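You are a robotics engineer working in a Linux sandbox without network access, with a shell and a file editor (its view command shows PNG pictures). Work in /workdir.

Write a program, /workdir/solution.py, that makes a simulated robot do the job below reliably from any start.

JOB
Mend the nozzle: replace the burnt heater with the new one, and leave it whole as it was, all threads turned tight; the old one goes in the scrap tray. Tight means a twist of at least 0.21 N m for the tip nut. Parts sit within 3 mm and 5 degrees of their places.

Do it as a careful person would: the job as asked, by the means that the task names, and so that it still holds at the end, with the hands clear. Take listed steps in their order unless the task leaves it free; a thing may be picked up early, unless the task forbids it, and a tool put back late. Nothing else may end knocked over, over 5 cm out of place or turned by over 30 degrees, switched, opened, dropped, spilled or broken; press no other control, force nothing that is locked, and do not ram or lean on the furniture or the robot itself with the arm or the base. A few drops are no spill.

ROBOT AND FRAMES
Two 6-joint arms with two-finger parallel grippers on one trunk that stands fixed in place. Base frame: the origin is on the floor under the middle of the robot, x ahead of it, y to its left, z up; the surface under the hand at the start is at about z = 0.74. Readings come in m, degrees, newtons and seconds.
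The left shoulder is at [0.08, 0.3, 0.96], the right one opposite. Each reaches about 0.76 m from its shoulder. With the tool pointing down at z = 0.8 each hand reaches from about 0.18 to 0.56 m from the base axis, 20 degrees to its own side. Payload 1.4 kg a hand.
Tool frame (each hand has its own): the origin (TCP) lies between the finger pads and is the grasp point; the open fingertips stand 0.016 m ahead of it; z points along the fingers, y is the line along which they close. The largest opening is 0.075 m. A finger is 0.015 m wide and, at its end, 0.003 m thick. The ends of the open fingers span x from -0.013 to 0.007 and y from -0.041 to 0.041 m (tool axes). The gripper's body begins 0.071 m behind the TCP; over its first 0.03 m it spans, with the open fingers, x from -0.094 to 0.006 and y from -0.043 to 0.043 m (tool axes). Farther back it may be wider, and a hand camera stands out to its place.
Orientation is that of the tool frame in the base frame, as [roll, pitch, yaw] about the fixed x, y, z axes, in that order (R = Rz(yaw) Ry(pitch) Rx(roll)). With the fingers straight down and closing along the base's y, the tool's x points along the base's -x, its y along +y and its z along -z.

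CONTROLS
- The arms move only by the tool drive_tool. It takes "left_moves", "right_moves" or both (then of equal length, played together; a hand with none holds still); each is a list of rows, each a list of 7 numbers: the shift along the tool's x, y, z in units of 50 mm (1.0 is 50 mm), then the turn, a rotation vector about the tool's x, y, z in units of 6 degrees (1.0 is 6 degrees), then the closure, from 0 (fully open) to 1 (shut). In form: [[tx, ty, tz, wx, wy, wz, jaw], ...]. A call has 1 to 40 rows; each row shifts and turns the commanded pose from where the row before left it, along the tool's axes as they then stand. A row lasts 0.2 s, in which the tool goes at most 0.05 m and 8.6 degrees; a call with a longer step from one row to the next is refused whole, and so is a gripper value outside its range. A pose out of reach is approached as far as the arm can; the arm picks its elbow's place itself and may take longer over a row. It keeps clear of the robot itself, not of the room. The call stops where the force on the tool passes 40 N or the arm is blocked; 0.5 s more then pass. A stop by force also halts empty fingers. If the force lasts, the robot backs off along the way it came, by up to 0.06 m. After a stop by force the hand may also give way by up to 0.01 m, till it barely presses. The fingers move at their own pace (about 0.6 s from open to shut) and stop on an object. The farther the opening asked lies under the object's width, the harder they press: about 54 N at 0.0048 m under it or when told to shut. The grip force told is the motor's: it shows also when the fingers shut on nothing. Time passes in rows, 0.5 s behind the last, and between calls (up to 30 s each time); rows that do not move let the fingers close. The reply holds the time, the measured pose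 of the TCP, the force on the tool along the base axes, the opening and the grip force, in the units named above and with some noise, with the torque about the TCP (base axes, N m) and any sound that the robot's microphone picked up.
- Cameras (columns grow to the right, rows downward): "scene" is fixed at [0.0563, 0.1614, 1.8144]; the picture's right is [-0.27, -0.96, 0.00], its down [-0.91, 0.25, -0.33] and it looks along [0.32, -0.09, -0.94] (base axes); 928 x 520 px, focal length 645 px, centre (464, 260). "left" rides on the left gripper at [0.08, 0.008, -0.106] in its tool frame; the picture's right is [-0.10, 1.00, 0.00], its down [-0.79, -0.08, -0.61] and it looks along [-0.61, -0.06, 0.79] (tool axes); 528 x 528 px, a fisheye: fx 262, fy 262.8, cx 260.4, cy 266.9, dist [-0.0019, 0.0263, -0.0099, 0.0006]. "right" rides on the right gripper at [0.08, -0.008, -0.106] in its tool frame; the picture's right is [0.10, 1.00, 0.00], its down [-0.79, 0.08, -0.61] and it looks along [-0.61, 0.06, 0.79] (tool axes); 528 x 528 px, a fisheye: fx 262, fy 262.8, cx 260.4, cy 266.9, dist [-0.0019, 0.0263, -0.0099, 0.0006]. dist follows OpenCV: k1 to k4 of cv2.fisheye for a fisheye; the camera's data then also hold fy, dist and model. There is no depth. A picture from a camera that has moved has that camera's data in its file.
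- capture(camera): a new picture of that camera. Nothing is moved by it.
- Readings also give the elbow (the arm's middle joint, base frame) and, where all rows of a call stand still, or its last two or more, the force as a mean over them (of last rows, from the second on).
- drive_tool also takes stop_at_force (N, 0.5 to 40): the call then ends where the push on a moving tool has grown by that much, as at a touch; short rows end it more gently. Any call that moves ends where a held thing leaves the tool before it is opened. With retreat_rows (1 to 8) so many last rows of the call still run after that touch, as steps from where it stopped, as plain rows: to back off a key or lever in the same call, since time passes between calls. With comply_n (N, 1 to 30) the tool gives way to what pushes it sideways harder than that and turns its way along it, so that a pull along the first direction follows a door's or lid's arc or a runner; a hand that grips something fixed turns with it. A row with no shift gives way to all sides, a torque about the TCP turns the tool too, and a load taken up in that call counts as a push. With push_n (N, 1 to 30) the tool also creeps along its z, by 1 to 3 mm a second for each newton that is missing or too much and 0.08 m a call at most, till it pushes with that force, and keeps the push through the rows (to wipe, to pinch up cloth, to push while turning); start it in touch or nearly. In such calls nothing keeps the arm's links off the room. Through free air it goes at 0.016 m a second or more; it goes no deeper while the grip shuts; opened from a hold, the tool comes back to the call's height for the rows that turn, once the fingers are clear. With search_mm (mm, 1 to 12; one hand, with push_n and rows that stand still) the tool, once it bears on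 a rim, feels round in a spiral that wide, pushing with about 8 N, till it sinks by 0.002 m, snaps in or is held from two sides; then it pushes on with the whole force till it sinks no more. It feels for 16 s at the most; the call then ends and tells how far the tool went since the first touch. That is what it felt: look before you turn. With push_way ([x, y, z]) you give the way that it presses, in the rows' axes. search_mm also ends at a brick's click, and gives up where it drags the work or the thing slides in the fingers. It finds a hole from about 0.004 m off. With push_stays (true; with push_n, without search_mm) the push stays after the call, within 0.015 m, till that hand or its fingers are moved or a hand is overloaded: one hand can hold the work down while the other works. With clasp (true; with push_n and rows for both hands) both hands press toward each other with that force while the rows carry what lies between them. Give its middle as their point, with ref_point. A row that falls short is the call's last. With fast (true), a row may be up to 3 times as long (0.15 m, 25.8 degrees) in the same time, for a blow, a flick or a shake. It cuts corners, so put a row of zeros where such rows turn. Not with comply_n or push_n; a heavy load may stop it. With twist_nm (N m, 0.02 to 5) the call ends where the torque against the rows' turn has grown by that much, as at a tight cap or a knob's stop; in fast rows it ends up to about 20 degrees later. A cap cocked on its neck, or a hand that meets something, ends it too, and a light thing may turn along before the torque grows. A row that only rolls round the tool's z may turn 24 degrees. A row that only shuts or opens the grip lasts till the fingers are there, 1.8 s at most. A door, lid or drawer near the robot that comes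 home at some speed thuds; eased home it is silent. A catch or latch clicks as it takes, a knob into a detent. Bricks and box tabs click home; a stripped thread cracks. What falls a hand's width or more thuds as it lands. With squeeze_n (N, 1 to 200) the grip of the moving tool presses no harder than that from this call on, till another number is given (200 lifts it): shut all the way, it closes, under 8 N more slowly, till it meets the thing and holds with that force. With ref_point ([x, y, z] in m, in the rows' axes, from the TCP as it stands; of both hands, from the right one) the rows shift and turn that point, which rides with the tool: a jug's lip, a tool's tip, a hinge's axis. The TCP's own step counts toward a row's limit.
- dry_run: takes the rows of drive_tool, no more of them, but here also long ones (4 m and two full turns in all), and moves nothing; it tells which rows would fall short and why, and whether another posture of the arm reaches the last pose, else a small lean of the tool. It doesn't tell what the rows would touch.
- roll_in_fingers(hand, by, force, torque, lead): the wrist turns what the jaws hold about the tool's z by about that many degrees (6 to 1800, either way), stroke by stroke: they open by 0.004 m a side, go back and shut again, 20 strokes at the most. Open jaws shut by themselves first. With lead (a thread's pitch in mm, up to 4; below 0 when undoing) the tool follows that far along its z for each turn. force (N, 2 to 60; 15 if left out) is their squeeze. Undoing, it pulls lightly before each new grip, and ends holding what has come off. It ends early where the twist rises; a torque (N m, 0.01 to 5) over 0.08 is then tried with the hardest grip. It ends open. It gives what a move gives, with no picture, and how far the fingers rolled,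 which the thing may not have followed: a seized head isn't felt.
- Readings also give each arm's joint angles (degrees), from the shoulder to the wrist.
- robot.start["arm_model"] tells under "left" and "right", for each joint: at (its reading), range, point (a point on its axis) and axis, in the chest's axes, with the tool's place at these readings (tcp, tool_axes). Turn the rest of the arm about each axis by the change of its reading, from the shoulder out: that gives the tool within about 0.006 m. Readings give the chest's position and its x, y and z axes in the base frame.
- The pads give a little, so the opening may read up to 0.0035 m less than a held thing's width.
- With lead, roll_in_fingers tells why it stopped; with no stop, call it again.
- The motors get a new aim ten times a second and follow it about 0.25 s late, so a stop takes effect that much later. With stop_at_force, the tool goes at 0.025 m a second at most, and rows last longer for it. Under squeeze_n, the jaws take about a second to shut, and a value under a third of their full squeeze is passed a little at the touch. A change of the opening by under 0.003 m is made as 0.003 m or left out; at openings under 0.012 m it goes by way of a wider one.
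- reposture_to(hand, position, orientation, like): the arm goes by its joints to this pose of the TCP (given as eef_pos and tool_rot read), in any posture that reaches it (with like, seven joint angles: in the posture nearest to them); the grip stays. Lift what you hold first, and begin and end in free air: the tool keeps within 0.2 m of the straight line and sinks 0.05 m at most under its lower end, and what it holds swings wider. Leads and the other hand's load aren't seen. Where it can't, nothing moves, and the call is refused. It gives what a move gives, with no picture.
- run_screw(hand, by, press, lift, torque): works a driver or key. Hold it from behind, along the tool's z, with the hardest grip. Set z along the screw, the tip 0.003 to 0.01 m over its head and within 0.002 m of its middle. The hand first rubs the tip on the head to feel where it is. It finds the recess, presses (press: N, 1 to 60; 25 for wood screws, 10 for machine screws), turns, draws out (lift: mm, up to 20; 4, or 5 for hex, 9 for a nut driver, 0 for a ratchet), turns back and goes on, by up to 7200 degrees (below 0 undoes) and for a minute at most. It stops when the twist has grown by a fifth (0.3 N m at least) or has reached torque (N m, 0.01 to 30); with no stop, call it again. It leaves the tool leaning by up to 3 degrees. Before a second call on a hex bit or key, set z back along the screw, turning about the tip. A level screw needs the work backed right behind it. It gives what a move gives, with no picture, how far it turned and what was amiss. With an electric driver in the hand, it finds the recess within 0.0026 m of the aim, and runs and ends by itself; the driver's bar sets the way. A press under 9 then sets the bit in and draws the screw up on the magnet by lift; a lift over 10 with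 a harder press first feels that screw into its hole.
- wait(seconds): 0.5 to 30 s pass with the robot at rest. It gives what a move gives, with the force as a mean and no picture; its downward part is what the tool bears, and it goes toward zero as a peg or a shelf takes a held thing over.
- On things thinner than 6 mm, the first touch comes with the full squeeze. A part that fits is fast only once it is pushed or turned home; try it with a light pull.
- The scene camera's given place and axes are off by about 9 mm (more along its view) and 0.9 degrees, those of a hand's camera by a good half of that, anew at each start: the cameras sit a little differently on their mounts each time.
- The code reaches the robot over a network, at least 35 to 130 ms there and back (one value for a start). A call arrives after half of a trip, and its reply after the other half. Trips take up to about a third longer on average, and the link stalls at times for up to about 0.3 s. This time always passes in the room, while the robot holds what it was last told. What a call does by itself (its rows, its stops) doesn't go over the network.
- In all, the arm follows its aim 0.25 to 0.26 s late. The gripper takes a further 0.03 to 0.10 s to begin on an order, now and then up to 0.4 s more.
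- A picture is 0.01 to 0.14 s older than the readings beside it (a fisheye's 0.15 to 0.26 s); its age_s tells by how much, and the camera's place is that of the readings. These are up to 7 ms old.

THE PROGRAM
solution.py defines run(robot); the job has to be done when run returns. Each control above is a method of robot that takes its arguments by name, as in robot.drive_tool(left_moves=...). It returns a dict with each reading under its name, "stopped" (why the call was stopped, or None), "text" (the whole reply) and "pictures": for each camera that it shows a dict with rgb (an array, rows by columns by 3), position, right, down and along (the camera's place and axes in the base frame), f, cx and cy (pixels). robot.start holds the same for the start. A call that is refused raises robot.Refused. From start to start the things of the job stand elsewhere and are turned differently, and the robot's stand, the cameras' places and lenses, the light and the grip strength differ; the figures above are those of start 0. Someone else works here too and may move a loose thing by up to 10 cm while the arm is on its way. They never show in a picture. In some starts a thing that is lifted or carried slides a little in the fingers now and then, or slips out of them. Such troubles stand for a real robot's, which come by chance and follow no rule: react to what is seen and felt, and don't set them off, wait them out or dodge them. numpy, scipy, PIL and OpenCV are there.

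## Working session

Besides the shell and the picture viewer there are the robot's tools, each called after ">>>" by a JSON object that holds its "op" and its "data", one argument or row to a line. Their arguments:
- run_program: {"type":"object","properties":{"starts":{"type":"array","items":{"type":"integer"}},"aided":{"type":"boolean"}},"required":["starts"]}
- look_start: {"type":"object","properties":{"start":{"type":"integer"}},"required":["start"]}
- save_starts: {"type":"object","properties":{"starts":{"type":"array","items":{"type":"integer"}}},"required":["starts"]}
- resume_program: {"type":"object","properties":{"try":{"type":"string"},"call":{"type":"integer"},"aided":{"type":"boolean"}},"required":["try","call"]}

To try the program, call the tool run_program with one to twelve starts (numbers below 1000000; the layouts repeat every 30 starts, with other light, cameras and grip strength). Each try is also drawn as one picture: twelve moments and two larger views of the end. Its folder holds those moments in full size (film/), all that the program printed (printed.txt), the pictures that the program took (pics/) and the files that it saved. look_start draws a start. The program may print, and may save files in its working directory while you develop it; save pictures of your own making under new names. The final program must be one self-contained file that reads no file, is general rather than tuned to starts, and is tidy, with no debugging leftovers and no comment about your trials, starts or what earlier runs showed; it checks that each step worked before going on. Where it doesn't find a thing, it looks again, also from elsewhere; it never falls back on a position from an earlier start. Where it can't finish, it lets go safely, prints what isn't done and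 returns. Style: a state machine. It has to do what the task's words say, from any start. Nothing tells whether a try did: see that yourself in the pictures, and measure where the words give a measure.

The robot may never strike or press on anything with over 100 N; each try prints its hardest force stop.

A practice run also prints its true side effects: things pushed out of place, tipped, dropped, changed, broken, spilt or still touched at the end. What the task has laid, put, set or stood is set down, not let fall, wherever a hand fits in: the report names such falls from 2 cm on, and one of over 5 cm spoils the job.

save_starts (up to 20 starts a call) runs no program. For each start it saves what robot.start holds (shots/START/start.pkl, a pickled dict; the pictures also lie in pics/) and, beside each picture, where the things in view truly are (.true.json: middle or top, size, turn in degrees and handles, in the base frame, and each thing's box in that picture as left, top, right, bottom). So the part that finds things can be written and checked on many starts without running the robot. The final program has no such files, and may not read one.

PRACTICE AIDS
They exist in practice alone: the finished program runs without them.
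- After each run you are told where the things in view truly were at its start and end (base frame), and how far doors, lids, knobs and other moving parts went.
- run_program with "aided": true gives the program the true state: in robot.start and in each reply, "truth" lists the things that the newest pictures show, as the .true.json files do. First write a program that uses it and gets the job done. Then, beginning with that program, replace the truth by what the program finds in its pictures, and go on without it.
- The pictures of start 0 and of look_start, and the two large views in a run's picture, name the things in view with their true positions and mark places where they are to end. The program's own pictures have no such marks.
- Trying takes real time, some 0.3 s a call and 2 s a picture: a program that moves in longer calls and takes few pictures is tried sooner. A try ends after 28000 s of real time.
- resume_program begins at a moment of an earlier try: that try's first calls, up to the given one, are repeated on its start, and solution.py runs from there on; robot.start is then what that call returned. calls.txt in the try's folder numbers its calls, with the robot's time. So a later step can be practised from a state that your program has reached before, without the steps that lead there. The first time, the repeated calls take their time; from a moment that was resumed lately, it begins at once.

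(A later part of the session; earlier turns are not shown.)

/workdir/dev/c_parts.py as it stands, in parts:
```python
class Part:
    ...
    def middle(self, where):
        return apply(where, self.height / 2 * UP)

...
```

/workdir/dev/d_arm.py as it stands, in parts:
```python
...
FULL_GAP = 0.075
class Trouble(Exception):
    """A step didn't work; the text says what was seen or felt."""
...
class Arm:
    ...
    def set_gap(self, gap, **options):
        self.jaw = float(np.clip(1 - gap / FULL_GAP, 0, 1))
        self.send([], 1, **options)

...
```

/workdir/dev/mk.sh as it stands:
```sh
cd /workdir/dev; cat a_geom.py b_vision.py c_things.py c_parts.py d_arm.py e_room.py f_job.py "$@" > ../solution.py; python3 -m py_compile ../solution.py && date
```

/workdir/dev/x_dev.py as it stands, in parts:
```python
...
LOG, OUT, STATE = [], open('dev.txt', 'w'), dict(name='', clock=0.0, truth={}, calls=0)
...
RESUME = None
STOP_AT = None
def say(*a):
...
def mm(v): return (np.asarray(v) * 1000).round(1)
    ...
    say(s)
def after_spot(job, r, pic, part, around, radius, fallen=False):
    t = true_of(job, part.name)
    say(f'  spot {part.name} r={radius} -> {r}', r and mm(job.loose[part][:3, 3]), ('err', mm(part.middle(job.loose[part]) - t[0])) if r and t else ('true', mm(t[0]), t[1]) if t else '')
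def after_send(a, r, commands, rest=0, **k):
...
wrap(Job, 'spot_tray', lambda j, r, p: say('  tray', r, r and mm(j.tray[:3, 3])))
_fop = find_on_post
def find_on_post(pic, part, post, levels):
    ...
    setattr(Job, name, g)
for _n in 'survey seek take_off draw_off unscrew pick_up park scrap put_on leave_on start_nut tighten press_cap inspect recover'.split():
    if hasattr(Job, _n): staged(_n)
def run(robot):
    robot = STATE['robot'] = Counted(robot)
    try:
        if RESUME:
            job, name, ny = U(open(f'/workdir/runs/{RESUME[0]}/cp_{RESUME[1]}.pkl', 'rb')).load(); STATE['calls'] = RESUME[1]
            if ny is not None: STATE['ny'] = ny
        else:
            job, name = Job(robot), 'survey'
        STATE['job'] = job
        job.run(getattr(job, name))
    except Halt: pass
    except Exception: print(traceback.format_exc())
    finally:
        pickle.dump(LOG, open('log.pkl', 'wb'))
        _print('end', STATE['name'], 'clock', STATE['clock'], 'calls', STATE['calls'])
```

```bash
            if state is None or troubles > MOST_TROUBLES:
                break
        self.wind_up()

    def wind_up(self):
        """Set down what the hand still holds, take it out of the way, and say what isn't done."""
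        arm = self.arm
        for step in (self.free_hand, self.park, self.put_down_here):
            with contextlib.suppress(Trouble, self.refused):
                if arm.hold or step == self.free_hand:
                    step()
        with contextlib.suppress(Trouble, self.refused):
            self.stow(arm)
        undone = [f"the {part.name} isn't fitted" for part in ORDER if part not in self.stack]
        undone += [] if self.seated else [f"the {self.stack[-1].name} isn't on its seat"]
        undone += [] if self.tight else ["the tip nut isn't tightened"]
        undone += [] if self.scrapped else ["the burnt heater isn't in the scrap tray"]
        print(f"Not done: {'; '.join(undone)}." if undone else "The nozzle is mended.")

    # -- What is known ------------------------------------------------------
    @property
    def post(self):
        return self.fixture[:3, 3]

    @property
    def worker(self):
        return self.arms[0]

    @property
    def scrapped(self):
        where = self.loose.get(OLD_HEATER)
        if where is None or self.tray is None:
            return False
        return over(self.tray, 0.055, 0.04, OLD_HEATER.middle(where))

    def lay(self, part, where):
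        self.loose[part] = where
        self.room.put(part, apply(where, part.hull))

    def forget(self, part):
        self.loose.pop(part, None)
        self.room.solids.pop(part, None)

    def doubt(self, part, point):
        """What is taken off a sighting of the part for each time that it turned out not to be there."""
        return 0.12 * sum(missed is part and length((place - point)[:2]) < 0.025 for missed, place in self.misses)

    def post_site(self, level):
        return Site(self.post + level * UP, OVER_POST - level, ("post",))

    def table_site(self, part, point):
        foot = self.room.floor_under(point)
        return Site(foot, OVER_TABLE, (part, "plate") if foot[2] > TABLE_Z + TRAY_FLOOR else (part,))

    def tray_sites(self, arm):
        """The tray's middle, and the place in it that is nearest to the arm."""
        nearest = np.clip(apply(inverse(self.tray), arm.base), [-0.025, -0.012, 0], [0.025, 0.012, 0])
        return [self.table_site(OLD_HEATER, apply(self.tray, spot)) for spot in (np.zeros(3), nearest)]

    # -- Looking ------------------------------------------------------------
    def look(self):
        """Take a picture, and learn from it how the part sits in the hand and where the hand is."""
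        arm = self.arm
        picture = arm.photo()
        if arm.hold:
            where, arm.hold.shown = find_in_hand(picture, arm.hold.part, arm.load, arm.pose)
            if arm.hold.shown > 0.55:
                arm.hold.inhand = inverse(arm.pose) @ where
            picture = picture.covered([apply(inverse(arm.mount) @ arm.hold.inhand, arm.hold.part.hull)])
        nozzle = STACK if CAP in self.stack else BARE_TIP
        for reaches in ((5, 3, 2, 2), (20, 12, 8, 5, 3, 2, 2)):
            seen, marks = fit_hand(picture, arm.pose, arm.mount, self.fixture, nozzle, reaches)
            picture.sighted = marks >= 150
            if picture.sighted:
                arm.calibration.learn(arm.q, arm.play, seen)
                picture.pose = arm.pose @ arm.mount
                break
        self.room.see(picture)
        return picture

    def vantages(self, target):
        """Take the hand to places from which its camera sees the table round a target."""
        arm = self.arm
        radial, distance = arm.heading_to(target), length((target - arm.base)[:2])
        for back, swivel in ((0.06, 0), (0.02, 50), (0.02, -45), (0.13, 0)):
            point = arm.base + np.clip(distance - back, 0.3, 0.48) * direction(radial)
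            tool = hand_at([*point[:2], TABLE_Z + 0.21], radial + swivel, 22)
            if arm.joints_for(tool) is not None and self.room.clearances(tool, hand_balls(arm.gap)).min() > 0.02:
                self.room.travel(arm, tool)
                yield

    def register(self, target):
        """Find the fixture with an arm that hasn't seen it yet; the first sight of it fixes its place."""
        arm = self.arm
        for _ in self.vantages(target):
            picture = arm.photo()
            guess, score = find_plate(picture)
            if score < 0.2:
                continue
            seen, marks = fit_hand(picture, arm.pose, arm.mount, guess, STACK, (16, 10, 6, 4, 3, 2, 2))
            if marks < 90:
                continue
            if self.fixture is None:
                self.fixture = nudged(seen, difference(arm.pose, seen) * [1, 1, 0, 0, 0, 1]) @ inverse(seen) @ guess
            if guess[:3, 0] @ self.fixture[:3, 0] < 0:
                guess = guess @ pose(rotation=turn([0, 0, 180]))
            arm.calibration.learn(arm.q, arm.play, self.fixture @ inverse(guess) @ seen)
            return True
        return False

    def stow(self, arm):
        side = math.copysign(1, arm.base[1])
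        self.room.travel(arm, hand_at([0.33, side * 0.42, TABLE_Z + 0.215], side * 24, 10))

    def use(self, arm):
        """Hand the space over the table to one arm."""
        if arm is not self.arm:
            self.stow(self.arm)
            self.arm = arm
        if self.fixture is not None and not arm.calibration.sightings and not self.register(self.post):
            raise Trouble(f"the {arm.side} camera doesn't find the fixture")

    def spot(self, picture, part, around, radius, fallen=False, least=0.28):
        """Whether the picture shows a loose part near a point; if so its place is noted."""
        for score, where in search_part(picture, part, around, radius, fallen, self.room):
            if score > least + self.doubt(part, part.middle(where)):
                self.lay(part, where)
                return True
        return False

    def spot_tray(self, picture):
        tray, score = find_tray(picture)
        if score > 0.35:
            self.tray = tray
            self.room.put_tray(tray)
        return score > 0.35

    def on_post(self, part, lowest, highest, least=0.45):
        """Look at the post: the part's pose on it between two levels, or None."""
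        where, share = find_on_post(self.look(), part, self.post, np.arange(lowest, highest, 0.5 * MM))
        return where if share > least else None

    def nut_place(self, level, corners, slack=4 * MM):
        """The nut's level and the heading of its corners, corrected by a look if it shows."""
        where = self.on_post(NUT, max(level - slack, NUT.seat - 2 * MM), level + slack)
        return (level, corners) if where is None else (where[2, 3] - TABLE_Z, bearing(where[:3, 0]))

    # -- Handling -----------------------------------------------------------
    def grip(self, part, squeeze=SQUEEZE):
        """Shut the jaws; whether they stop at the part's width."""
        self.arm.relax()
        self.arm.set_gap(0.0, squeeze_n=squeeze)
        return self.arm.grips(part) and self.arm.gap < 2 * part.radius + 3 * MM

    def lower(self, foot, heading, step):
        """Lower the held part toward foot until it meets something; how far above foot it then is."""
        arm = self.arm
        aim = height = arm.level + TABLE_Z - foot[2]
        while aim > -0.014 and height - aim < 6 * MM:
            aim -= step
            arm.move(arm.hold.tool(foot + aim * UP, heading), step=step)
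            height = arm.level + TABLE_Z - foot[2]
        return height

    def let_go(self, rise):
        arm = self.arm
        part = arm.hold.part
        arm.relax()
        arm.hold = None
        arm.set_gap(open_gap(part))
        arm.move(raised(arm.pose, rise))

    def set_down(self, site, heading):
        """Set the held part down at a site, and see how it rests there."""
        arm, hold = self.arm, self.arm.hold
        arm.move(hold.tool(site.foot + 9 * MM * UP, heading))
        height = self.lower(site.foot, heading, 3 * MM)
        if abs(height) > 0.012:
            raise Trouble(f"the {hold.part.name} came to rest {height / MM:.0f} mm off the surface")
        self.let_go(site.rise)
        picture = self.look()
        if hold.lean or not self.spot(picture, hold.part, site.foot, 0.025):
            if not self.spot(picture, hold.part, site.foot, 0.075, fallen=True):
                raise Trouble(f"the {hold.part.name} doesn't show where it was set down")

    def free_hand(self):
        """Lift the hand straight up, open unless it holds a loose part; whether it was at the post."""
        arm = self.arm
        if arm.hold and arm.hold.part in self.stack:
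            arm.hold = None
        arm.relax()
        if not arm.hold and arm.jaw == 1:
            arm.set_gap(open_gap(self.part))
        at_post = self.fixture is not None and length((arm.pose[:3, 3] - self.post)[:2]) < 0.04
        below = arm.pose[2, 3] - TABLE_Z - arm.level if arm.hold else 0.01
        q = self.room.lifted(arm, arm.q, arm.pose, below + (OVER_POST if at_post else OVER_TABLE))
        arm.move(arm.calibration.forward(q, arm.play), step=0.01)
        return at_post

    def put_down_here(self):
        arm = self.arm
        self.lower(self.room.floor_under(arm.hold.part.middle(arm.load)), arm.heading, 4 * MM)
        self.let_go(OVER_TABLE)

    def stroke_range(self):
        """The hold, and the headings between which the hand can turn the nut."""
        arm, body = self.worker, hand_balls(open_gap(NUT))
        radial = arm.heading_to(self.post)
        for span, tilt, offset in itertools.product((120, 60), (15, 20, 25), (0, -10, 10, -20, 20, -30, 30)):
            hold = Hold.planned(NUT, tilt)
            headings = radial + offset + np.linspace(-span / 2, span / 2, 5)
            tools = [hold.tool(self.post + level * UP, heading) for heading in headings for level in (NUT.seat, POST_TOP)]
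            if (all(self.room.clearances(tool, body, ("post",)).min() > 0.015 for tool in tools)
                    and all(arm.joints_for(tool) is not None for tool in tools)):
                return hold, headings[0], headings[-1]
        raise Trouble("the hand has no room to turn the nut")

    def swing(self, hold, level, heading, **options):
        """Turn the hand about the post to a heading."""
        arm = self.arm
        start = heading + wrapped(arm.heading - heading)
        count = max(1, math.ceil(abs(heading - start) / (20 if options.get("fast") else 7.5)))
        goals = [hold.tool(self.post + level * UP, h) for h in np.linspace(start, heading, count + 1)[1:]]
        return arm.move(*goals, swing=25, **options)

    def reach_nut(self, hold, heading):
        """Bring the open jaws down round the nut; its level and the heading of its corners."""
        arm = self.arm
        if length((arm.pose[:3, 3] - self.post)[:2]) > 0.012 or arm.pose[2, 3] > TABLE_Z + POST_TOP:
            arm.set_gap(open_gap(NUT))
            self.room.travel(arm, hold.tool(self.post + (POST_TOP + 0.015) * UP, heading))
        level, corners = self.nut_place(THREAD_END if self.scrapped else NUT.seat, arm.heading, 0.012)
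        arm.move(hold.tool(self.post + level * UP, arm.heading))
        return level, corners

    def grip_nut(self, hold, level, heading, squeeze, look):
        """Swing the open jaws to a pair of flats and shut them; the level and heading at which they hold."""
        self.swing(hold, level, heading, fast=True)
        if look:
            level, corners = self.nut_place(level, heading)
            heading += wrapped(corners - heading, 60)
            self.arm.settle(hold.tool(self.post + level * UP, heading), 1.4)
        if not self.grip(NUT, squeeze):
            self.lose_top()
        return level, heading

    def lose_top(self):
        part, self.seated = self.stack.pop(), True
        raise Trouble(f"the jaws shut to {self.arm.gap / MM:.0f} mm, not on the {part.name}")

    def torque_up(self, hold, level, heading, last):
        """Turn the gripped nut on in small steps, up to a heading; whether it takes the full torque."""
        arm = self.arm
        while heading > last:
            heading -= 3
            self.swing(hold, level, heading)
            prised = arm.gap > NUT.width + 1 * MM
            if arm.torque[2] > (0.3 if prised else NUT_TORQUE) and arm.lag[5] < -2.0:
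                return True
        return False

    def plan_pick(self, part):
        """The arm, tilt and heading for a loose part; a grasp that also serves its next place comes first."""
        where = self.loose[part]
        source = self.table_site(part, part.middle(where))
        tilts = (*TILTS, STEEP_TILT) if stands(where) else (STEEP_TILT, 35, 25, 15, 0, -15)
        plans = []
        for tilt, arm in itertools.product(tilts, self.arms):
            heading = self.room.heading_for(arm, part, source, partial(grasp, part, where, tilt=tilt))
            if heading is not None:
                goals = self.tray_sites(arm) if part is OLD_HEATER else [self.post_site(part.seat)] * (arm is self.worker)
                direct = stands(where) and tilt in TILTS and self.room.first_fit(arm, Hold.planned(part, tilt), goals)
                plans.append((not direct, arm is not self.worker, len(plans), arm, tilt, heading))
        if not plans:
            raise Trouble(f"no hand can get at the {part.name}")
        return min(plans)[3:]

    def plan_parking(self):
        """A bare site for the held part and the heading there; one that the other arm has to take goes between the arms."""
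        arm, hold = self.arm, self.arm.hold
        shared = hold.part is OLD_HEATER or arm is not self.worker
        takers = self.arms if shared else [arm]
        ideal = np.array([0.36, 0, TABLE_Z]) if shared else self.post + [-0.06, math.copysign(0.14, arm.base[1]), 0]
        spots = sorted(self.room.free_spots(), key=lambda spot: length(spot - ideal))
        for limits in ((-35, 55), (-25, 48), (-15, 42), (0, 35)):
            hold.lean = hold.tilt - np.clip(hold.tilt, *limits)
            for spot in spots[:20] + spots[20:160:4]:
                sites = [self.table_site(hold.part, spot)]
                plan = self.room.first_fit(arm, hold, sites)
                if plan and all(self.room.first_fit(taker, Hold.planned(hold.part, 25), sites) for taker in takers):
                    return plan
        raise Trouble(f"there is no bare place for the {hold.part.name}")

    # -- States -------------------------------------------------------------
    def survey(self):
        """Find the fixture, and from round it the leaflet, the tray and the new heater."""
        for arm in self.arms:
            arm.move(raised(arm.pose, max(0.0, TABLE_Z + 0.215 - arm.pose[2, 3])))
        self.stow(self.arms[1])
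        for arm in self.arms:
            if self.fixture is None:
                self.use(arm)
                self.register(np.array([0.44, math.copysign(0.18, arm.base[1]), TABLE_Z]))
        if self.fixture is None:
            print("The nozzle is nowhere to be seen.")
            return None
        self.room.put_fixture(self.fixture)
        self.arms.sort(key=lambda arm: length(self.post - arm.base))
        self.use(self.worker)
        pictures = []
        for _ in self.vantages(self.post):
            pictures.append(self.look())
            leaflet, score = find_leaflet(pictures)
            if score > 0.3:
                self.room.put("leaflet", apply(leaflet, LEAFLET))
            self.spot_tray(pictures[-1])
        for picture in pictures:
            if self.spot(picture, NEW_HEATER, self.post, 0.35, least=0.35):
                break
        return self.choose

    def choose(self):
        if "post" not in self.room.solids:
            return self.survey
        missing = [part for part in ORDER + [OLD_HEATER] if part not in self.stack and part not in self.loose]
        if missing or self.tray is None:
            self.part = missing[0] if missing else None
            return self.seek
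        if OLD_HEATER in self.stack or not self.seated:
            self.part = self.stack[-1]
            return self.unscrew if self.part is NUT else self.take_off
        if self.stack[-1:] == [NUT] and not self.tight:
            self.part = NUT
            return self.tighten
        if self.scrapped and self.stack == ORDER:
            return self.inspect
        self.part = ORDER[len(self.stack)] if self.scrapped else OLD_HEATER
        return self.pick_up

    def seek(self):
        """Look for the part, or for the tray: first under the hand, then all over the table."""
        part = self.part
        places = [(self.arm, self.arm.pose[:3, 3])]
        for arm in self.arms:
            places += [(arm, np.array([0.45, math.copysign(y, arm.base[1]), TABLE_Z])) for y in (0.1, 0.35, 0.0)]
        for arm, target in places:
            self.use(arm)
            for _ in self.vantages(target):
                picture = self.look()
                if self.spot(picture, part, target, 0.3, True, 0.38) if part else self.spot_tray(picture):
                    return self.choose
        print(f"The {part.name if part else 'scrap tray'} is nowhere to be seen.")
        return None

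    def take_off(self):
        """Grip the topmost part, to draw it off the post."""
        part, arm = self.part, self.worker
        self.use(arm)
        site = self.post_site(part.seat)
        holds = [Hold.planned(part, tilt) for tilt in TILTS]
        if part is OLD_HEATER:
            holds.sort(key=lambda hold: self.room.first_fit(arm, hold, self.tray_sites(arm)) is None)
        hold = next((hold for hold in holds if self.room.first_fit(arm, hold, [site])), None)
        if hold is None:
            raise Trouble(f"the hand has no room to take off the {part.name}")
        _, heading = self.room.first_fit(arm, hold, [site])
        arm.set_gap(open_gap(part))
        highest = part.seat + 2 * MM if self.seated else POST_TOP
        above = max(OVER_POST + 0.01 - part.grip, highest + 0.005)
        self.room.travel(arm, hold.tool(self.post + above * UP, heading))
        where = self.on_post(part, part.seat - 2 * MM, highest)
        where = pose(site.foot if where is None or self.seated else where[:3, 3])
        arm.move(hold.tool(where[:3, 3] + 0.004 * UP, heading))
        self.look()
        arm.settle(hold.tool(where[:3, 3], heading))
        if not self.grip(part):
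            self.misses.append((part, self.post))
            self.lose_top()
        arm.hold = Hold(part, where, arm.pose)
        return self.draw_off

    def draw_off(self):
        """Lift the held part straight up until it is clear of the post."""
        arm, part = self.arm, self.arm.hold.part
        self.seated = False
        arm.move(arm.hold.tool(self.post + OVER_POST * UP, arm.heading), step=0.008)
        if arm.level < POST_TOP + 5 * MM:
            raise Trouble(f"the {part.name} doesn't come off")
        self.stack.pop()
        self.seated = True
        self.look()
        return self.deliver

    def unscrew(self):
        """Turn the nut back stroke by stroke, until it comes up at a light pull."""
        arm = self.worker
        self.use(arm)
        hold, low, high = self.stroke_range()
        level, corners = self.reach_nut(hold, (low + high) / 2)
        self.tight = False
        for stroke in range(round(3600 / (high - low))):
            level, heading = self.grip_nut(hold, level, low + (corners - low + 8) % 60 - 8, 50, stroke % 4 == 0)
            level += THREAD_PITCH * (high - heading) / 360
            self.swing(hold, level, high)
            if level > THREAD_END - 2 * MM:
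                before = arm.pose
                arm.move(hold.tool(self.post + (level + 0.01) * UP, high))
                if arm.pose[2, 3] > before[2, 3] + 5 * MM:
                    arm.hold = Hold(NUT, pose(self.post + level * UP), before)
                    return self.draw_off
                arm.relax()
            corners = arm.heading
            arm.set_gap(open_gap(NUT))
        raise Trouble("the tip nut doesn't come off its thread")

    def pick_up(self):
        """Take a loose part, looking at it twice on the way down."""
        part = self.part
        arm, tilt, heading = self.plan_pick(part)
        if arm is not self.arm:
            self.use(arm)
            return self.pick_up
        arm.set_gap(open_gap(part))
        fallen = not stands(self.loose[part])
        tool = grasp(part, self.loose[part], heading, tilt)
        self.room.travel(arm, raised(tool, OVER_TABLE))
        for rise in (0.032, 0.0):
            picture, middle = self.look(), part.middle(self.loose[part])
            if not any(self.spot(picture, part, middle, radius, fallen) for radius in (0.025, 0.125)):
                self.forget(part)
                self.misses.append((part, middle))
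                raise Trouble(f"the {part.name} isn't where it was")
            before, tool = tool, grasp(part, self.loose[part], heading, tilt)
            if length(difference(tool, before) * np.repeat([1 / 0.012, 1 / 35], 3)) > 1:
                arm.move(raised(before, OVER_TABLE))
                return self.choose
            arm.move(raised(tool, rise), step=0.012)
        arm.settle(tool)
        where = self.loose[part]
        self.forget(part)
        if not self.grip(part):
            self.misses.append((part, part.middle(where)))
            raise Trouble(f"the jaws shut to {arm.gap / MM:.0f} mm, not on the {part.name}")
        arm.hold = Hold(part, where, arm.pose)
        self.misses.clear()
        arm.move(raised(arm.pose, OVER_TABLE))
        self.look()
        return self.deliver

    def deliver(self):
        arm, hold = self.arm, self.arm.hold
        if not 5 < hold.tilt < STEEP_TILT - 3:
            return self.park
        if hold.part is OLD_HEATER:
            return self.scrap
        if arm is self.worker and OLD_HEATER not in self.stack:
            return self.put_on
        return self.park

    def park(self):
        """Stand the held part on bare table, as nearly upright as the hand can."""
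        arm = self.arm
        for _ in range(6):
            site, heading = self.plan_parking()
            self.room.travel(arm, arm.hold.tool(site.foot + site.rise * UP, heading))
            tilt = arm.hold.tilt
            self.look()
            if self.room.is_bare(site.foot) and abs(arm.hold.tilt - tilt) < 6:
                self.set_down(site, heading)
                return self.choose
        raise Trouble(f"no place for the {arm.hold.part.name} stays bare")

    def scrap(self):
        """Stand the burnt heater in the tray."""
        arm = self.arm
        plan = self.room.first_fit(arm, arm.hold, self.tray_sites(arm))
        if plan is None:
            return self.park
        site, heading = plan
        self.room.travel(arm, arm.hold.tool(site.foot + site.rise * UP, heading))
        tray, tilt = self.tray, arm.hold.tilt
        if not self.spot_tray(self.look()):
            self.tray = None
            raise Trouble("the scrap tray isn't where it was")
        if length((self.tray - tray)[:3, 3]) > 8 * MM or abs(arm.hold.tilt - tilt) > 6:
            return self.deliver
        self.set_down(site, heading)
        return self.choose

    def put_on(self):
        """Thread the held part onto the post and lower it to its seat, feeling round where it catches."""
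        arm, hold = self.arm, self.arm.hold
        part = hold.part
        plan = self.room.first_fit(arm, hold, [self.post_site(part.seat)])
        if plan is None:
            return self.park
        heading, tilt = plan[1], hold.tilt
        self.room.travel(arm, hold.tool(self.post + OVER_POST * UP, heading))
        self.look()
        if abs(hold.tilt - tilt) > 6:
            return self.deliver
        arm.move(hold.tool(self.post + (POST_TOP + 0.01) * UP, heading))
        arm.settle(hold.tool(self.post + (POST_TOP + 0.008) * UP, heading), 2.0)
        if not self.look().sighted or hold.shown < 0.55:
            raise Trouble(f"the post or the {part.name} in the hand doesn't show clearly")
        rest = {NUT: THREAD_END, CAP: CAP.seat + 4 * MM}.get(part, part.seat)
        level = part.entry + 4 * MM
        for aside in ((0, 0), (0, 0), (1.5, 0), (-1.5, 0), (0, 1.5), (0, -1.5)):
            axis = self.post + turn([0, 0, heading]) @ [*aside, 0] * MM
            arm.move(hold.tool(axis + level * UP, heading), step=0.006)
            arm.settle(hold.tool(axis + level * UP, heading))
            height = self.lower(axis + rest * UP, heading, 4 * MM)
            if height < 2.5 * MM:
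                return {NUT: self.start_nut, CAP: self.press_cap}.get(part, self.leave_on)
            level = rest + height + 5 * MM
        raise Trouble(f"the {part.name} stops {height / MM:.0f} mm above its seat")

    def leave_on(self):
        """Let go of the part on the post, and see that it is on its seat."""
        arm, part = self.arm, self.arm.hold.part
        self.stack.append(part)
        self.seated = False
        self.let_go(TABLE_Z + OVER_POST + 0.01 - arm.pose[2, 3])
        where = self.on_post(part, part.seat - 3 * MM, part.seat + 0.012)
        if where is not None and where[2, 3] > TABLE_Z + part.seat + 2.5 * MM:
            raise Trouble(f"the {part.name} sits {(where[2, 3] - TABLE_Z - part.seat) / MM:.0f} mm above its seat")
        self.seated = True
        return self.choose

    def start_nut(self):
        """Give the nut its first turn, pressing lightly."""
        arm = self.arm
        _, low, _ = self.stroke_range()
        self.stack.append(NUT)
        self.swing(arm.hold, arm.level - 3 * MM, low, twist_nm=0.25)
        self.let_go(0.0)
        return self.tighten

    def tighten(self):
        """Run the nut down stroke by stroke; where the twist rises, turn on in small steps until it is tight."""
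        arm = self.worker
        self.use(arm)
        hold, low, high = self.stroke_range()
        level, corners = self.reach_nut(hold, (low + high) / 2)
        for stroke in range(round(3600 / (high - low))):
            level, heading = self.grip_nut(hold, level, high - (high - corners + 8) % 60 + 8, SQUEEZE, stroke % 4 == 0)
            if stroke == 8 and level > THREAD_END - 1.5 * MM:
                break
            level = max(NUT.seat, level - THREAD_PITCH * (heading - low) / 360)
            free = level > NUT.seat + 0.8 * MM and self.swing(hold, level - 2 * MM, low, twist_nm=0.2)
            fast = not free and self.torque_up(hold, level - 1 * MM, low + wrapped(arm.heading - low), low)
            arm.relax()
            corners = arm.heading
            arm.set_gap(open_gap(NUT))
            if fast:
                arm.move(raised(arm.pose, POST_TOP + 0.015 - level))
                self.tight = self.nut_place(level, corners)[0] < NUT.seat + 2 * MM
                if self.tight:
                    return self.choose
                break
        self.seated = False
        raise Trouble("the tip nut doesn't run down to its seat")

    def press_cap(self):
        """Push the cap down the tip until it snaps home."""
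        arm, hold = self.arm, self.arm.hold
        heading = arm.heading
        for depth in range(4, 45, 4):
            if "snap" in arm.heard or "click" in arm.heard:
                return self.leave_on
            arm.move(hold.tool(self.post + (CAP.seat - depth * MM) * UP, heading))
        if arm.level > CAP.seat + 2 * MM:
            raise Trouble("the tip cap doesn't snap home")
        return self.leave_on

    def inspect(self):
        """A last look at the tray, in case the burnt heater has been moved."""
        self.use(self.worker)
        for _ in self.vantages(self.tray[:3, 3]):
            picture = self.look()
            if self.spot_tray(picture) and self.spot(picture, OLD_HEATER, self.tray[:3, 3], 0.15, least=0.38):
                break
        return None if self.scrapped else self.choose

    def recover(self):
        """Free the hand; a part that it still holds is set down, to be taken afresh."""
        at_post = self.free_hand()
        if self.arm.hold:
            return self.park
        lost = self.part and self.part not in self.stack and self.part not in self.loose
        return self.review if lost and at_post else self.choose

    def review(self):
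        """See whether the part that got away has stayed on the post."""
        part, arm = self.part, self.arm
        self.room.travel(arm, hand_at(self.post + (OVER_POST + 0.025) * UP, arm.heading, 20))
        if self.on_post(part, part.seat - 2 * MM, POST_TOP, 0.5 + self.doubt(part, self.post)) is not None:
            self.stack.append(part)
            self.seated = False
        return self.choose


def run(robot):
    job = Job(robot)
    job.run(job.survey)
E
python3 - <<'E'
def sub(f,a,b):
    s=open(f).read(); assert s.count(a)==1,(f,a,s.count(a)); open(f,'w').write(s.replace(a,b))
sub('a_geom.py','import itertools','import contextlib\nimport itertools')
sub('d_arm.py','''        self.text = reply["text"]
''','''        self.heard += "".join(line for line in reply["text"].splitlines() if line.startswith("heard"))
''')
sub('d_arm.py','"left the tool" in self.text','"left the tool" in reply["text"]')
sub('d_arm.py','''        self.play = 0.0
''','''        self.play = 0.0
        self.heard = ""
''')
sub('f_job.py','''        level = part.entry + 4 * MM
''','''        level, arm.heard = part.entry + 4 * MM, ""
''')
E
```

```text
(no output)
```

```bash
cd /workdir/dev && python3 - <<'E'
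def sub(f,a,b):
    s=open(f).read(); assert s.count(a)==1,(f,a,s.count(a)); open(f,'w').write(s.replace(a,b))
sub('f_job.py','range(4, 45, 4)','range(4, 57, 4)')
sub('x_dev.py','def after_spot(job, r, pic, part, around, radius, fallen=False):','def after_spot(job, r, pic, part, around, radius, fallen=False, least=0):')
sub('x_dev.py',"""('err', mm(part.middle(job.loose[part]) - t[0])) if r and t""","""f"axis={job.loose[part][:3,2].round(2)} err={mm(part.middle(job.loose[part]) - t[0])} truetilt={t[1]} scores={STATE['scores']}" if r and t""")
sub('x_dev.py',"""('true', mm(t[0]), t[1]) if t""","""('true', mm(t[0]), t[1], STATE['scores']) if t""")
sub('x_dev.py','_fop = find_on_post','''_sp = search_part
def search_part(*a):
    r = _sp(*a); STATE['scores'] = [(round(float(s), 2), round(float(w[2, 2]))) for s, w in r[:4]]; return r
DROPS = {}
_follow = Arm.follow
def follow(arm, path, *a, **k):
    key = (STATE['name'], arm.hold and arm.hold.part.name)
    if DROPS.get(key) and len(path) > 6:
        n = max(1, min(len(path) - 2, round(DROPS[key].pop(0) * len(path))))
        _follow(arm, path[:n]); name = arm.hold.part.name; arm.hold = None
        arm.jaw = 1 - (arm.gap + .008) / FULL_GAP; _follow(arm, path[n:n + 2]); arm.set_gap(0.0)
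        raise Trouble(f'(test drop) the {name} has left the fingers')
    return _follow(arm, path, *a, **k)
Arm.follow = follow
_fop = find_on_post''')
sub('x_dev.py',"press_cap inspect recover'","press_cap inspect recover review wind_up'")
sub('x_dev.py',"""        job.run(getattr(job, name))""","""        job.run(FIRST(job, name) if FIRST else getattr(job, name))""")
sub('x_dev.py','STOP_AT = None','STOP_AT = FIRST = None')
E
sh mk.sh x_dev.py
```

```text
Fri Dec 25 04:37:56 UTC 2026
```

>>> {"op": "run_program", "data": {
  "starts": [5,2,3,7],
  "aided": true
}}

```text
start 5: the program ran to its end; ended at 417 s after 215 calls; force stops 0; side effects: none; picture: runs/020_start5/film.png
truly, at the start (base frame, m): new heater middle [0.537, 0.319, 0.768], turned -35.0 degrees; shield tube middle [0.48, 0.2, 0.823], turned -90.0 degrees; insulating ring middle [0.48, 0.2, 0.853], turned -90.0 degrees; tip nut middle [0.48, 0.2, 0.865], turned -90.0 degrees; tip cap middle [0.48, 0.2, 0.881], turned -90.0 degrees; burnt heater middle [0.48, 0.2, 0.817], turned -90.0 degrees; scrap top [0.512, 0.014, 0.744], turned 22.0 degrees; core middle [0.249, 0.18, 0.764], turned -78.0 degrees; scrap tray middle [0.512, 0.014, 0.754], turned 22.0 degrees; leaflet middle [0.755, 0.088, 0.873], turned -87.0 degrees
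truly, at the end (base frame, m): new heater middle [0.537, 0.319, 0.768], turned -35.0 degrees; shield tube middle [0.48, 0.2, 0.823], turned -90.0 degrees; insulating ring middle [0.48, 0.2, 0.853], turned -90.0 degrees; tip nut middle [0.467, 0.102, 0.746], turned 171.0 degrees; tip cap middle [0.418, 0.336, 0.748], turned -70.0 degrees; scrap top [0.513, 0.011, 0.744], turned 23.0 degrees; core middle [0.249, 0.18, 0.764], turned -78.0 degrees
Trouble: there is no bare place for the tip nut.
Trouble: there is no bare place for the tip nut.
Trouble: there is no bare place for the tip nut.
Trouble: there is no bare place for the tip nut.
Trouble: there is no bare place for the tip nut.
Trouble: there is no bare place for the tip nut.
Trouble: there is no bare place for the tip nut.
Trouble: there is no bare place for the tip nut.
Trouble: there is no bare place for the tip nut.
Trouble: there is no bare place for the tip nut.
Trouble: there is no bare place for the tip nut.
Trouble: there is no bare place for the tip nut.
Trouble: there is no bare place for the tip nut.
Trouble: there is no bare place for the tip nut.
Trouble: there is no bare place for the tip nut.
Trouble: there is no bare place for the tip nut.
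Trouble: there is no bare place for the tip nut.
Trouble: there is no bare place for the tip nut.
Trouble: there is no bare place for the tip nut.
Trouble: there is no bare place for the tip nut.
Trouble: there is no bare place for the tip nut.
Not done: the new heater isn't fitted; the tip nut isn't fitted; the tip cap isn't fitted; the tip nut isn't tightened; the burnt heater isn't in the scrap tray.
end park clock 416.6 calls 215

start 2: the program ran to its end; ended at 431 s after 227 calls; force stops 0; side effects: none; picture: runs/020_start2/film.png
truly, at the start (base frame, m): new heater middle [0.557, -0.076, 0.768], turned -3.0 degrees; shield tube middle [0.48, 0.05, 0.823], turned -90.0 degrees; insulating ring middle [0.48, 0.05, 0.853], turned -90.0 degrees; tip nut middle [0.48, 0.05, 0.865], turned -90.0 degrees; tip cap middle [0.48, 0.05, 0.881], turned -90.0 degrees; burnt heater middle [0.48, 0.05, 0.817], turned -90.0 degrees; scrap top [0.5, -0.23, 0.744], turned -90.0 degrees; scrap tray middle [0.5, -0.23, 0.754], turned -90.0 degrees; core middle [0.249, 0.03, 0.764], turned -78.0 degrees; leaflet middle [0.697, 0.001, 0.873], turned -87.0 degrees
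truly, at the end (base frame, m): new heater middle [0.557, -0.076, 0.768], turned -3.0 degrees; shield tube middle [0.48, 0.049, 0.823], turned -90.0 degrees; insulating ring middle [0.48, 0.05, 0.853], turned -91.0 degrees; tip nut middle [0.422, 0.092, 0.753], turned -1.0 degrees; tip cap middle [0.427, 0.19, 0.748], turned -75.0 degrees; burnt heater middle [0.48, 0.05, 0.818], turned -90.0 degrees; scrap top [0.5, -0.23, 0.744], turned -90.0 degrees; scrap tray middle [0.5, -0.23, 0.754], turned -90.0 degrees; core middle [0.249, 0.03, 0.764], turned -78.0 degrees
Trouble: there is no bare place for the tip nut.
Trouble: there is no bare place for the tip nut.
Trouble: there is no bare place for the tip nut.
Trouble: there is no bare place for the tip nut.
Trouble: there is no bare place for the tip nut.
Trouble: there is no bare place for the tip nut.
Trouble: there is no bare place for the tip nut.
Trouble: there is no bare place for the tip nut.
Trouble: there is no bare place for the tip nut.
Trouble: there is no bare place for the tip nut.
Trouble: there is no bare place for the tip nut.
Trouble: there is no bare place for the tip nut.
Trouble: there is no bare place for the tip nut.
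Trouble: there is no bare place for the tip nut.
Trouble: there is no bare place for the tip nut.
Trouble: there is no bare place for the tip nut.
Trouble: there is no bare place for the tip nut.
Trouble: there is no bare place for the tip nut.
Trouble: there is no bare place for the tip nut.
Trouble: there is no bare place for the tip nut.
Trouble: there is no bare place for the tip nut.
Not done: the new heater isn't fitted; the tip nut isn't fitted; the tip cap isn't fitted; the tip nut isn't tightened; the burnt heater isn't in the scrap tray.
end park clock 430.9 calls 227

start 3: the program ran to its end; ended at 434 s after 227 calls; force stops 0; side effects: none; picture: runs/020_start3/film.png
truly, at the start (base frame, m): new heater middle [0.646, -0.066, 0.768], turned 50.0 degrees; shield tube middle [0.48, 0.1, 0.823], turned -90.0 degrees; insulating ring middle [0.48, 0.1, 0.853], turned -90.0 degrees; tip nut middle [0.48, 0.1, 0.865], turned -90.0 degrees; tip cap middle [0.48, 0.1, 0.881], turned -90.0 degrees; burnt heater middle [0.48, 0.1, 0.817], turned -90.0 degrees; scrap top [0.5, -0.18, 0.744], turned -90.0 degrees; scrap tray middle [0.5, -0.18, 0.754], turned -90.0 degrees; leaflet middle [0.675, 0.215, 0.873], turned -93.0 degrees; core middle [0.249, 0.08, 0.764], turned -78.0 degrees
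truly, at the end (base frame, m): new heater middle [0.646, -0.066, 0.768], turned 50.0 degrees; shield tube middle [0.48, 0.1, 0.823], turned -90.0 degrees; insulating ring middle [0.481, 0.1, 0.853], turned -90.0 degrees; tip nut middle [0.226, 0.248, 0.746], turned 0.0 degrees; tip cap middle [0.43, 0.236, 0.748], turned -75.0 degrees; scrap top [0.5, -0.18, 0.744], turned -90.0 degrees; scrap tray middle [0.5, -0.18, 0.754], turned -90.0 degrees; leaflet middle [0.675, 0.215, 0.873], turned -93.0 degrees; core middle [0.249, 0.08, 0.764], turned -78.0 degrees
Trouble: there is no bare place for the tip nut.
Trouble: there is no bare place for the tip nut.
Trouble: there is no bare place for the tip nut.
Trouble: there is no bare place for the tip nut.
Trouble: there is no bare place for the tip nut.
Trouble: there is no bare place for the tip nut.
Trouble: there is no bare place for the tip nut.
Trouble: there is no bare place for the tip nut.
Trouble: there is no bare place for the tip nut.
Trouble: there is no bare place for the tip nut.
Trouble: there is no bare place for the tip nut.
Trouble: there is no bare place for the tip nut.
Trouble: there is no bare place for the tip nut.
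Trouble: there is no bare place for the tip nut.
Trouble: there is no bare place for the tip nut.
Trouble: there is no bare place for the tip nut.
Trouble: there is no bare place for the tip nut.
Trouble: there is no bare place for the tip nut.
Trouble: there is no bare place for the tip nut.
Trouble: there is no bare place for the tip nut.
Trouble: there is no bare place for the tip nut.
Not done: the new heater isn't fitted; the tip nut isn't fitted; the tip cap isn't fitted; the tip nut isn't tightened; the burnt heater isn't in the scrap tray.
end park clock 433.7 calls 227

start 7: the program ran to its end; ended at 434 s after 222 calls; force stops 0; side effects: hn ring is still touched; picture: runs/020_start7/film.png
truly, at the start (base frame, m): new heater middle [0.574, -0.01, 0.768], turned 83.0 degrees; shield tube middle [0.48, 0.05, 0.823], turned -90.0 degrees; insulating ring middle [0.48, 0.05, 0.853], turned -90.0 degrees; tip nut middle [0.48, 0.05, 0.865], turned -90.0 degrees; tip cap middle [0.48, 0.05, 0.881], turned -90.0 degrees; burnt heater middle [0.48, 0.05, 0.817], turned -90.0 degrees; scrap top [0.456, -0.197, 0.744], turned 146.0 degrees; scrap tray middle [0.456, -0.197, 0.754], turned 146.0 degrees; core middle [0.249, 0.03, 0.764], turned -78.0 degrees
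truly, at the end (base frame, m): new heater middle [0.574, -0.01, 0.768], turned 83.0 degrees; shield tube middle [0.48, 0.05, 0.823], turned -90.0 degrees; insulating ring middle [0.345, 0.417, 0.95], turned -36.0 degrees; tip nut middle [0.49, 0.22, 0.746], turned -42.0 degrees; tip cap middle [0.424, 0.19, 0.748], turned -76.0 degrees; burnt heater middle [0.48, 0.05, 0.818], turned -90.0 degrees; scrap top [0.456, -0.197, 0.744], turned 146.0 degrees; scrap tray middle [0.456, -0.197, 0.754], turned 146.0 degrees; core middle [0.249, 0.03, 0.764], turned -78.0 degrees
Trouble: there is no bare place for the insulating ring.
Trouble: there is no bare place for the insulating ring.
Trouble: there is no bare place for the insulating ring.
Trouble: there is no bare place for the insulating ring.
Trouble: there is no bare place for the insulating ring.
Trouble: there is no bare place for the insulating ring.
Trouble: there is no bare place for the insulating ring.
Trouble: there is no bare place for the insulating ring.
Trouble: there is no bare place for the insulating ring.
Trouble: there is no bare place for the insulating ring.
Trouble: there is no bare place for the insulating ring.
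Trouble: there is no bare place for the insulating ring.
Trouble: there is no bare place for the insulating ring.
Trouble: there is no bare place for the insulating ring.
Trouble: there is no bare place for the insulating ring.
Trouble: there is no bare place for the insulating ring.
Trouble: there is no bare place for the insulating ring.
Trouble: there is no bare place for the insulating ring.
Trouble: there is no bare place for the insulating ring.
Trouble: there is no bare place for the insulating ring.
Trouble: the left hand can't reach [0.491 0.035 1.04 ].
Not done: the new heater isn't fitted; the insulating ring isn't fitted; the tip nut isn't fitted; the tip cap isn't fitted; the tip nut isn't tightened; the burnt heater isn't in the scrap tray.
end park clock 434.4 calls 222
```

```bash
cd /workdir/runs && for s in 5 2 3 7; do echo start $s; grep -B8 -m1 "no bare" 020_start$s/dev.txt | cut -c1-250; done
```

```text
start 5
[ 149  245.9]       l n=1 grip=[  1.4  -3.9 133.1] hd=-73.5 lag=[-0.2 -0.  -0.1  0.5 -0.1 -0.3] F=[-0.  0.  0.] Mz=0.0 gap=53.2 
[ 150  247.1]       l n=0 grip=[  2.9  -4.2 132.6] hd=-73.6 lag=[-0.1 -0.1 -0.1  0.8 -0.1 -0.2] F=[0. 0. 2.] Mz=0.0 gap=28.4 {'squeeze_n': 50}
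[ 151  251.1]       l n=16 grip=[  2.7   1.6 133.1] hd=45.8 lag=[ 0.   0.5 -1.4  2.2 -0.2  0.4] F=[-2.  2. -1.] Mz=-0.02 gap=28.4 
[ 152  252.1]       l n=1 grip=[  0.9  -0.8 143.4] hd=46.3 lag=[-0.2 -1.2 -0.9  1.3 -0.7 -0.4] F=[ 0. -1. -1.] Mz=0.0 gap=28.4 
[ 152  252.1] == draw_off part=tip nut arm=left stack=4 cpu=6
[ 153  253.9]       l n=5 foot=[ -0.   -2.  163.1] hd=46.3 lag=[-0.3 -1.7 -1.   1.3  0.6 -0.3] F=[ 0.  1. -1.] Mz=0.0 gap=28.4 
[ 154  253.9]   look#15 sighted=True trim=[ 0.3  0.4 -0.6  0.6  0.1 -0.1] held share=0.87 foot_in_tool=[ 5.9 -0.3 12.1] axis=[-0.253  0.004 -0.968] lean=2.0 foot=[ -0.5  -2.4 162.5] err=[ 0.6  0.3 -1. ] truetilt=1
[ 154  253.9] == park part=tip nut arm=left stack=3 cpu=7
[ 154  253.9] >>> Trouble: there is no bare place for the tip nut.
start 2
[ 151  252.6]       l n=1 grip=[ -4.9  -0.1 133.5] hd=-91.6 lag=[-0.   0.1 -1.1  0.6 -0.   0.1] F=[ 1. -1.  0.] Mz=-0.04 gap=53.2 
[ 152  254.2]       l n=0 grip=[ -1.   -0.1 133.8] hd=-91.5 lag=[-0.   0.1 -1.   1.3 -0.7  0.1] F=[ 2. -0. -0.] Mz=0.02 gap=28.4 {'squeeze_n': 50}
[ 153  258.5]       l n=17 grip=[ -1.3   1.8 137.9] hd=28.4 lag=[ 0.1  0.7 -0.7  0.3  0.5  0.7] F=[ 1.  0. -0.] Mz=-0.01 gap=28.4 
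[ 154  259.4]       l n=1 grip=[ -1.5   1.7 146.1] hd=28.7 lag=[ 0.1  0.5 -0.9  0.4  0.3  0.4] F=[-1.  1. -1.] Mz=-0.02 gap=28.4 
[ 154  259.4] == draw_off part=tip nut arm=left stack=4 cpu=7
[ 155  261.2]       l n=5 foot=[ -1.9   2.2 169.8] hd=28.7 lag=[ 0.1  1.1 -2.   1.  -0.3  0.2] F=[-3.  1. -1.] Mz=0.02 gap=28.4 
[ 156  261.2]   look#15 sighted=True trim=[-0.   1.2  0.3  0.1 -0.   0.1] held share=0.93 foot_in_tool=[ 0.6 -0.3 14.8] axis=[-0.239 -0.001 -0.971] lean=0.9 foot=[ -0.4   4.9 173.9] err=[ 0.5  0.8 -0.6] truetilt=0
[ 156  261.2] == park part=tip nut arm=left stack=3 cpu=7
[ 156  261.2] >>> Trouble: there is no bare place for the tip nut.
start 3
[ 163  264.6]       l n=1 grip=[-12.3   5.6 134.3] hd=-85.6 lag=[ 0.1  0.7 -2.4  0.8 -0.1  0. ] F=[ 2. -1. -1.] Mz=-0.01 gap=53.4 
[ 164  266.0]       l n=0 grip=[ -1.9   6.  134.9] hd=-85.8 lag=[ 0.3  0.9 -2.7  3.3 -0.8  0.5] F=[ 2. -0. -0.] Mz=0.02 gap=28.5 {'squeeze_n': 50}
[ 165  270.2]       l n=17 grip=[ -5.1   2.7 139.1] hd=34.9 lag=[ 0.2  2.6 -3.7  2.2  1.6  1. ] F=[-2. -0. -1.] Mz=-0.04 gap=28.2 
[ 166  271.2]       l n=1 grip=[ -6.3   0.9 147.5] hd=35.0 lag=[ 0.4  2.5 -3.9  2.2  1.3  0.6] F=[-2. -0. -1.] Mz=-0.04 gap=28.2 
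[ 166  271.2] == draw_off part=tip nut arm=left stack=4 cpu=7
[ 167  272.9]       l n=5 foot=[ -5.8   2.6 173.2] hd=34.9 lag=[ 0.3  3.1 -4.5  2.4  0.5  0.3] F=[-1.  1.  0.] Mz=0.03 gap=28.2 
[ 168  272.9]   look#15 sighted=True trim=[ 0.  -0.2  0.4  0.4 -0.1  0. ] held share=0.85 foot_in_tool=[-4.7 -0.1 17.1] axis=[-0.239  0.001 -0.971] lean=0.9 foot=[ -1.7   5.  177.8] err=[ 0.6  0.1 -0.7] truetilt=0
[ 168  272.9] == park part=tip nut arm=left stack=3 cpu=7
[ 168  272.9] >>> Trouble: there is no bare place for the tip nut.
start 7
[ 176  284.1]       l n=1 grip=[ -0.4   1.4 119.3] hd=-30.7 lag=[-0.3  1.3 -0.7  0.6  0.5  0. ] F=[-2.  1. -0.] Mz=-0.02 gap=61.0 
[ 177  285.1]       l n=1 grip=[  0.7   0.5 119.2] hd=-30.7 lag=[ 0.1  0.7  0.1 -0.1  0.3  0. ] F=[-1.  2. -0.] Mz=0.01 gap=61.0 
[ 178  285.8]       l n=1 grip=[  0.5   0.6 119.5] hd=-30.8 lag=[-0.   0.1 -0.  -0.   0.   0.1] F=[-1.  1. -1.] Mz=0.01 gap=61.0 
[ 179  287.4]       l n=0 grip=[ -0.   -0.6 119.7] hd=-30.8 lag=[-0.2  0.1  0.  -0.1  0.1 -0.1] F=[-1.  1. -0.] Mz=-0.03 gap=35.8 {'squeeze_n': 40}
[ 179  287.4] == draw_off part=insulating ring arm=left stack=3 cpu=8
[ 180  289.9]       l n=9 foot=[ -0.5  -0.8 166.9] hd=-31.0 lag=[-0.  -0.4 -0.4  0.5  0.3  0.1] F=[-0.  0. -1.] Mz=-0.03 gap=35.8 
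[ 181  289.9]   look#20 sighted=True trim=[ 0.4 -0.9 -0.9 -0.   0.1 -0. ] held share=0.84 foot_in_tool=[ 3.5 -0.1 15.7] axis=[-0.335  0.001 -0.942] lean=1.1 foot=[ -1.6  -0.5 167.5] err=[-0.6  0.5  0.5] truetilt=1
[ 181  289.9] == park part=insulating ring arm=left stack=2 cpu=8
[ 181  289.9] >>> Trouble: there is no bare place for the insulating ring.
```

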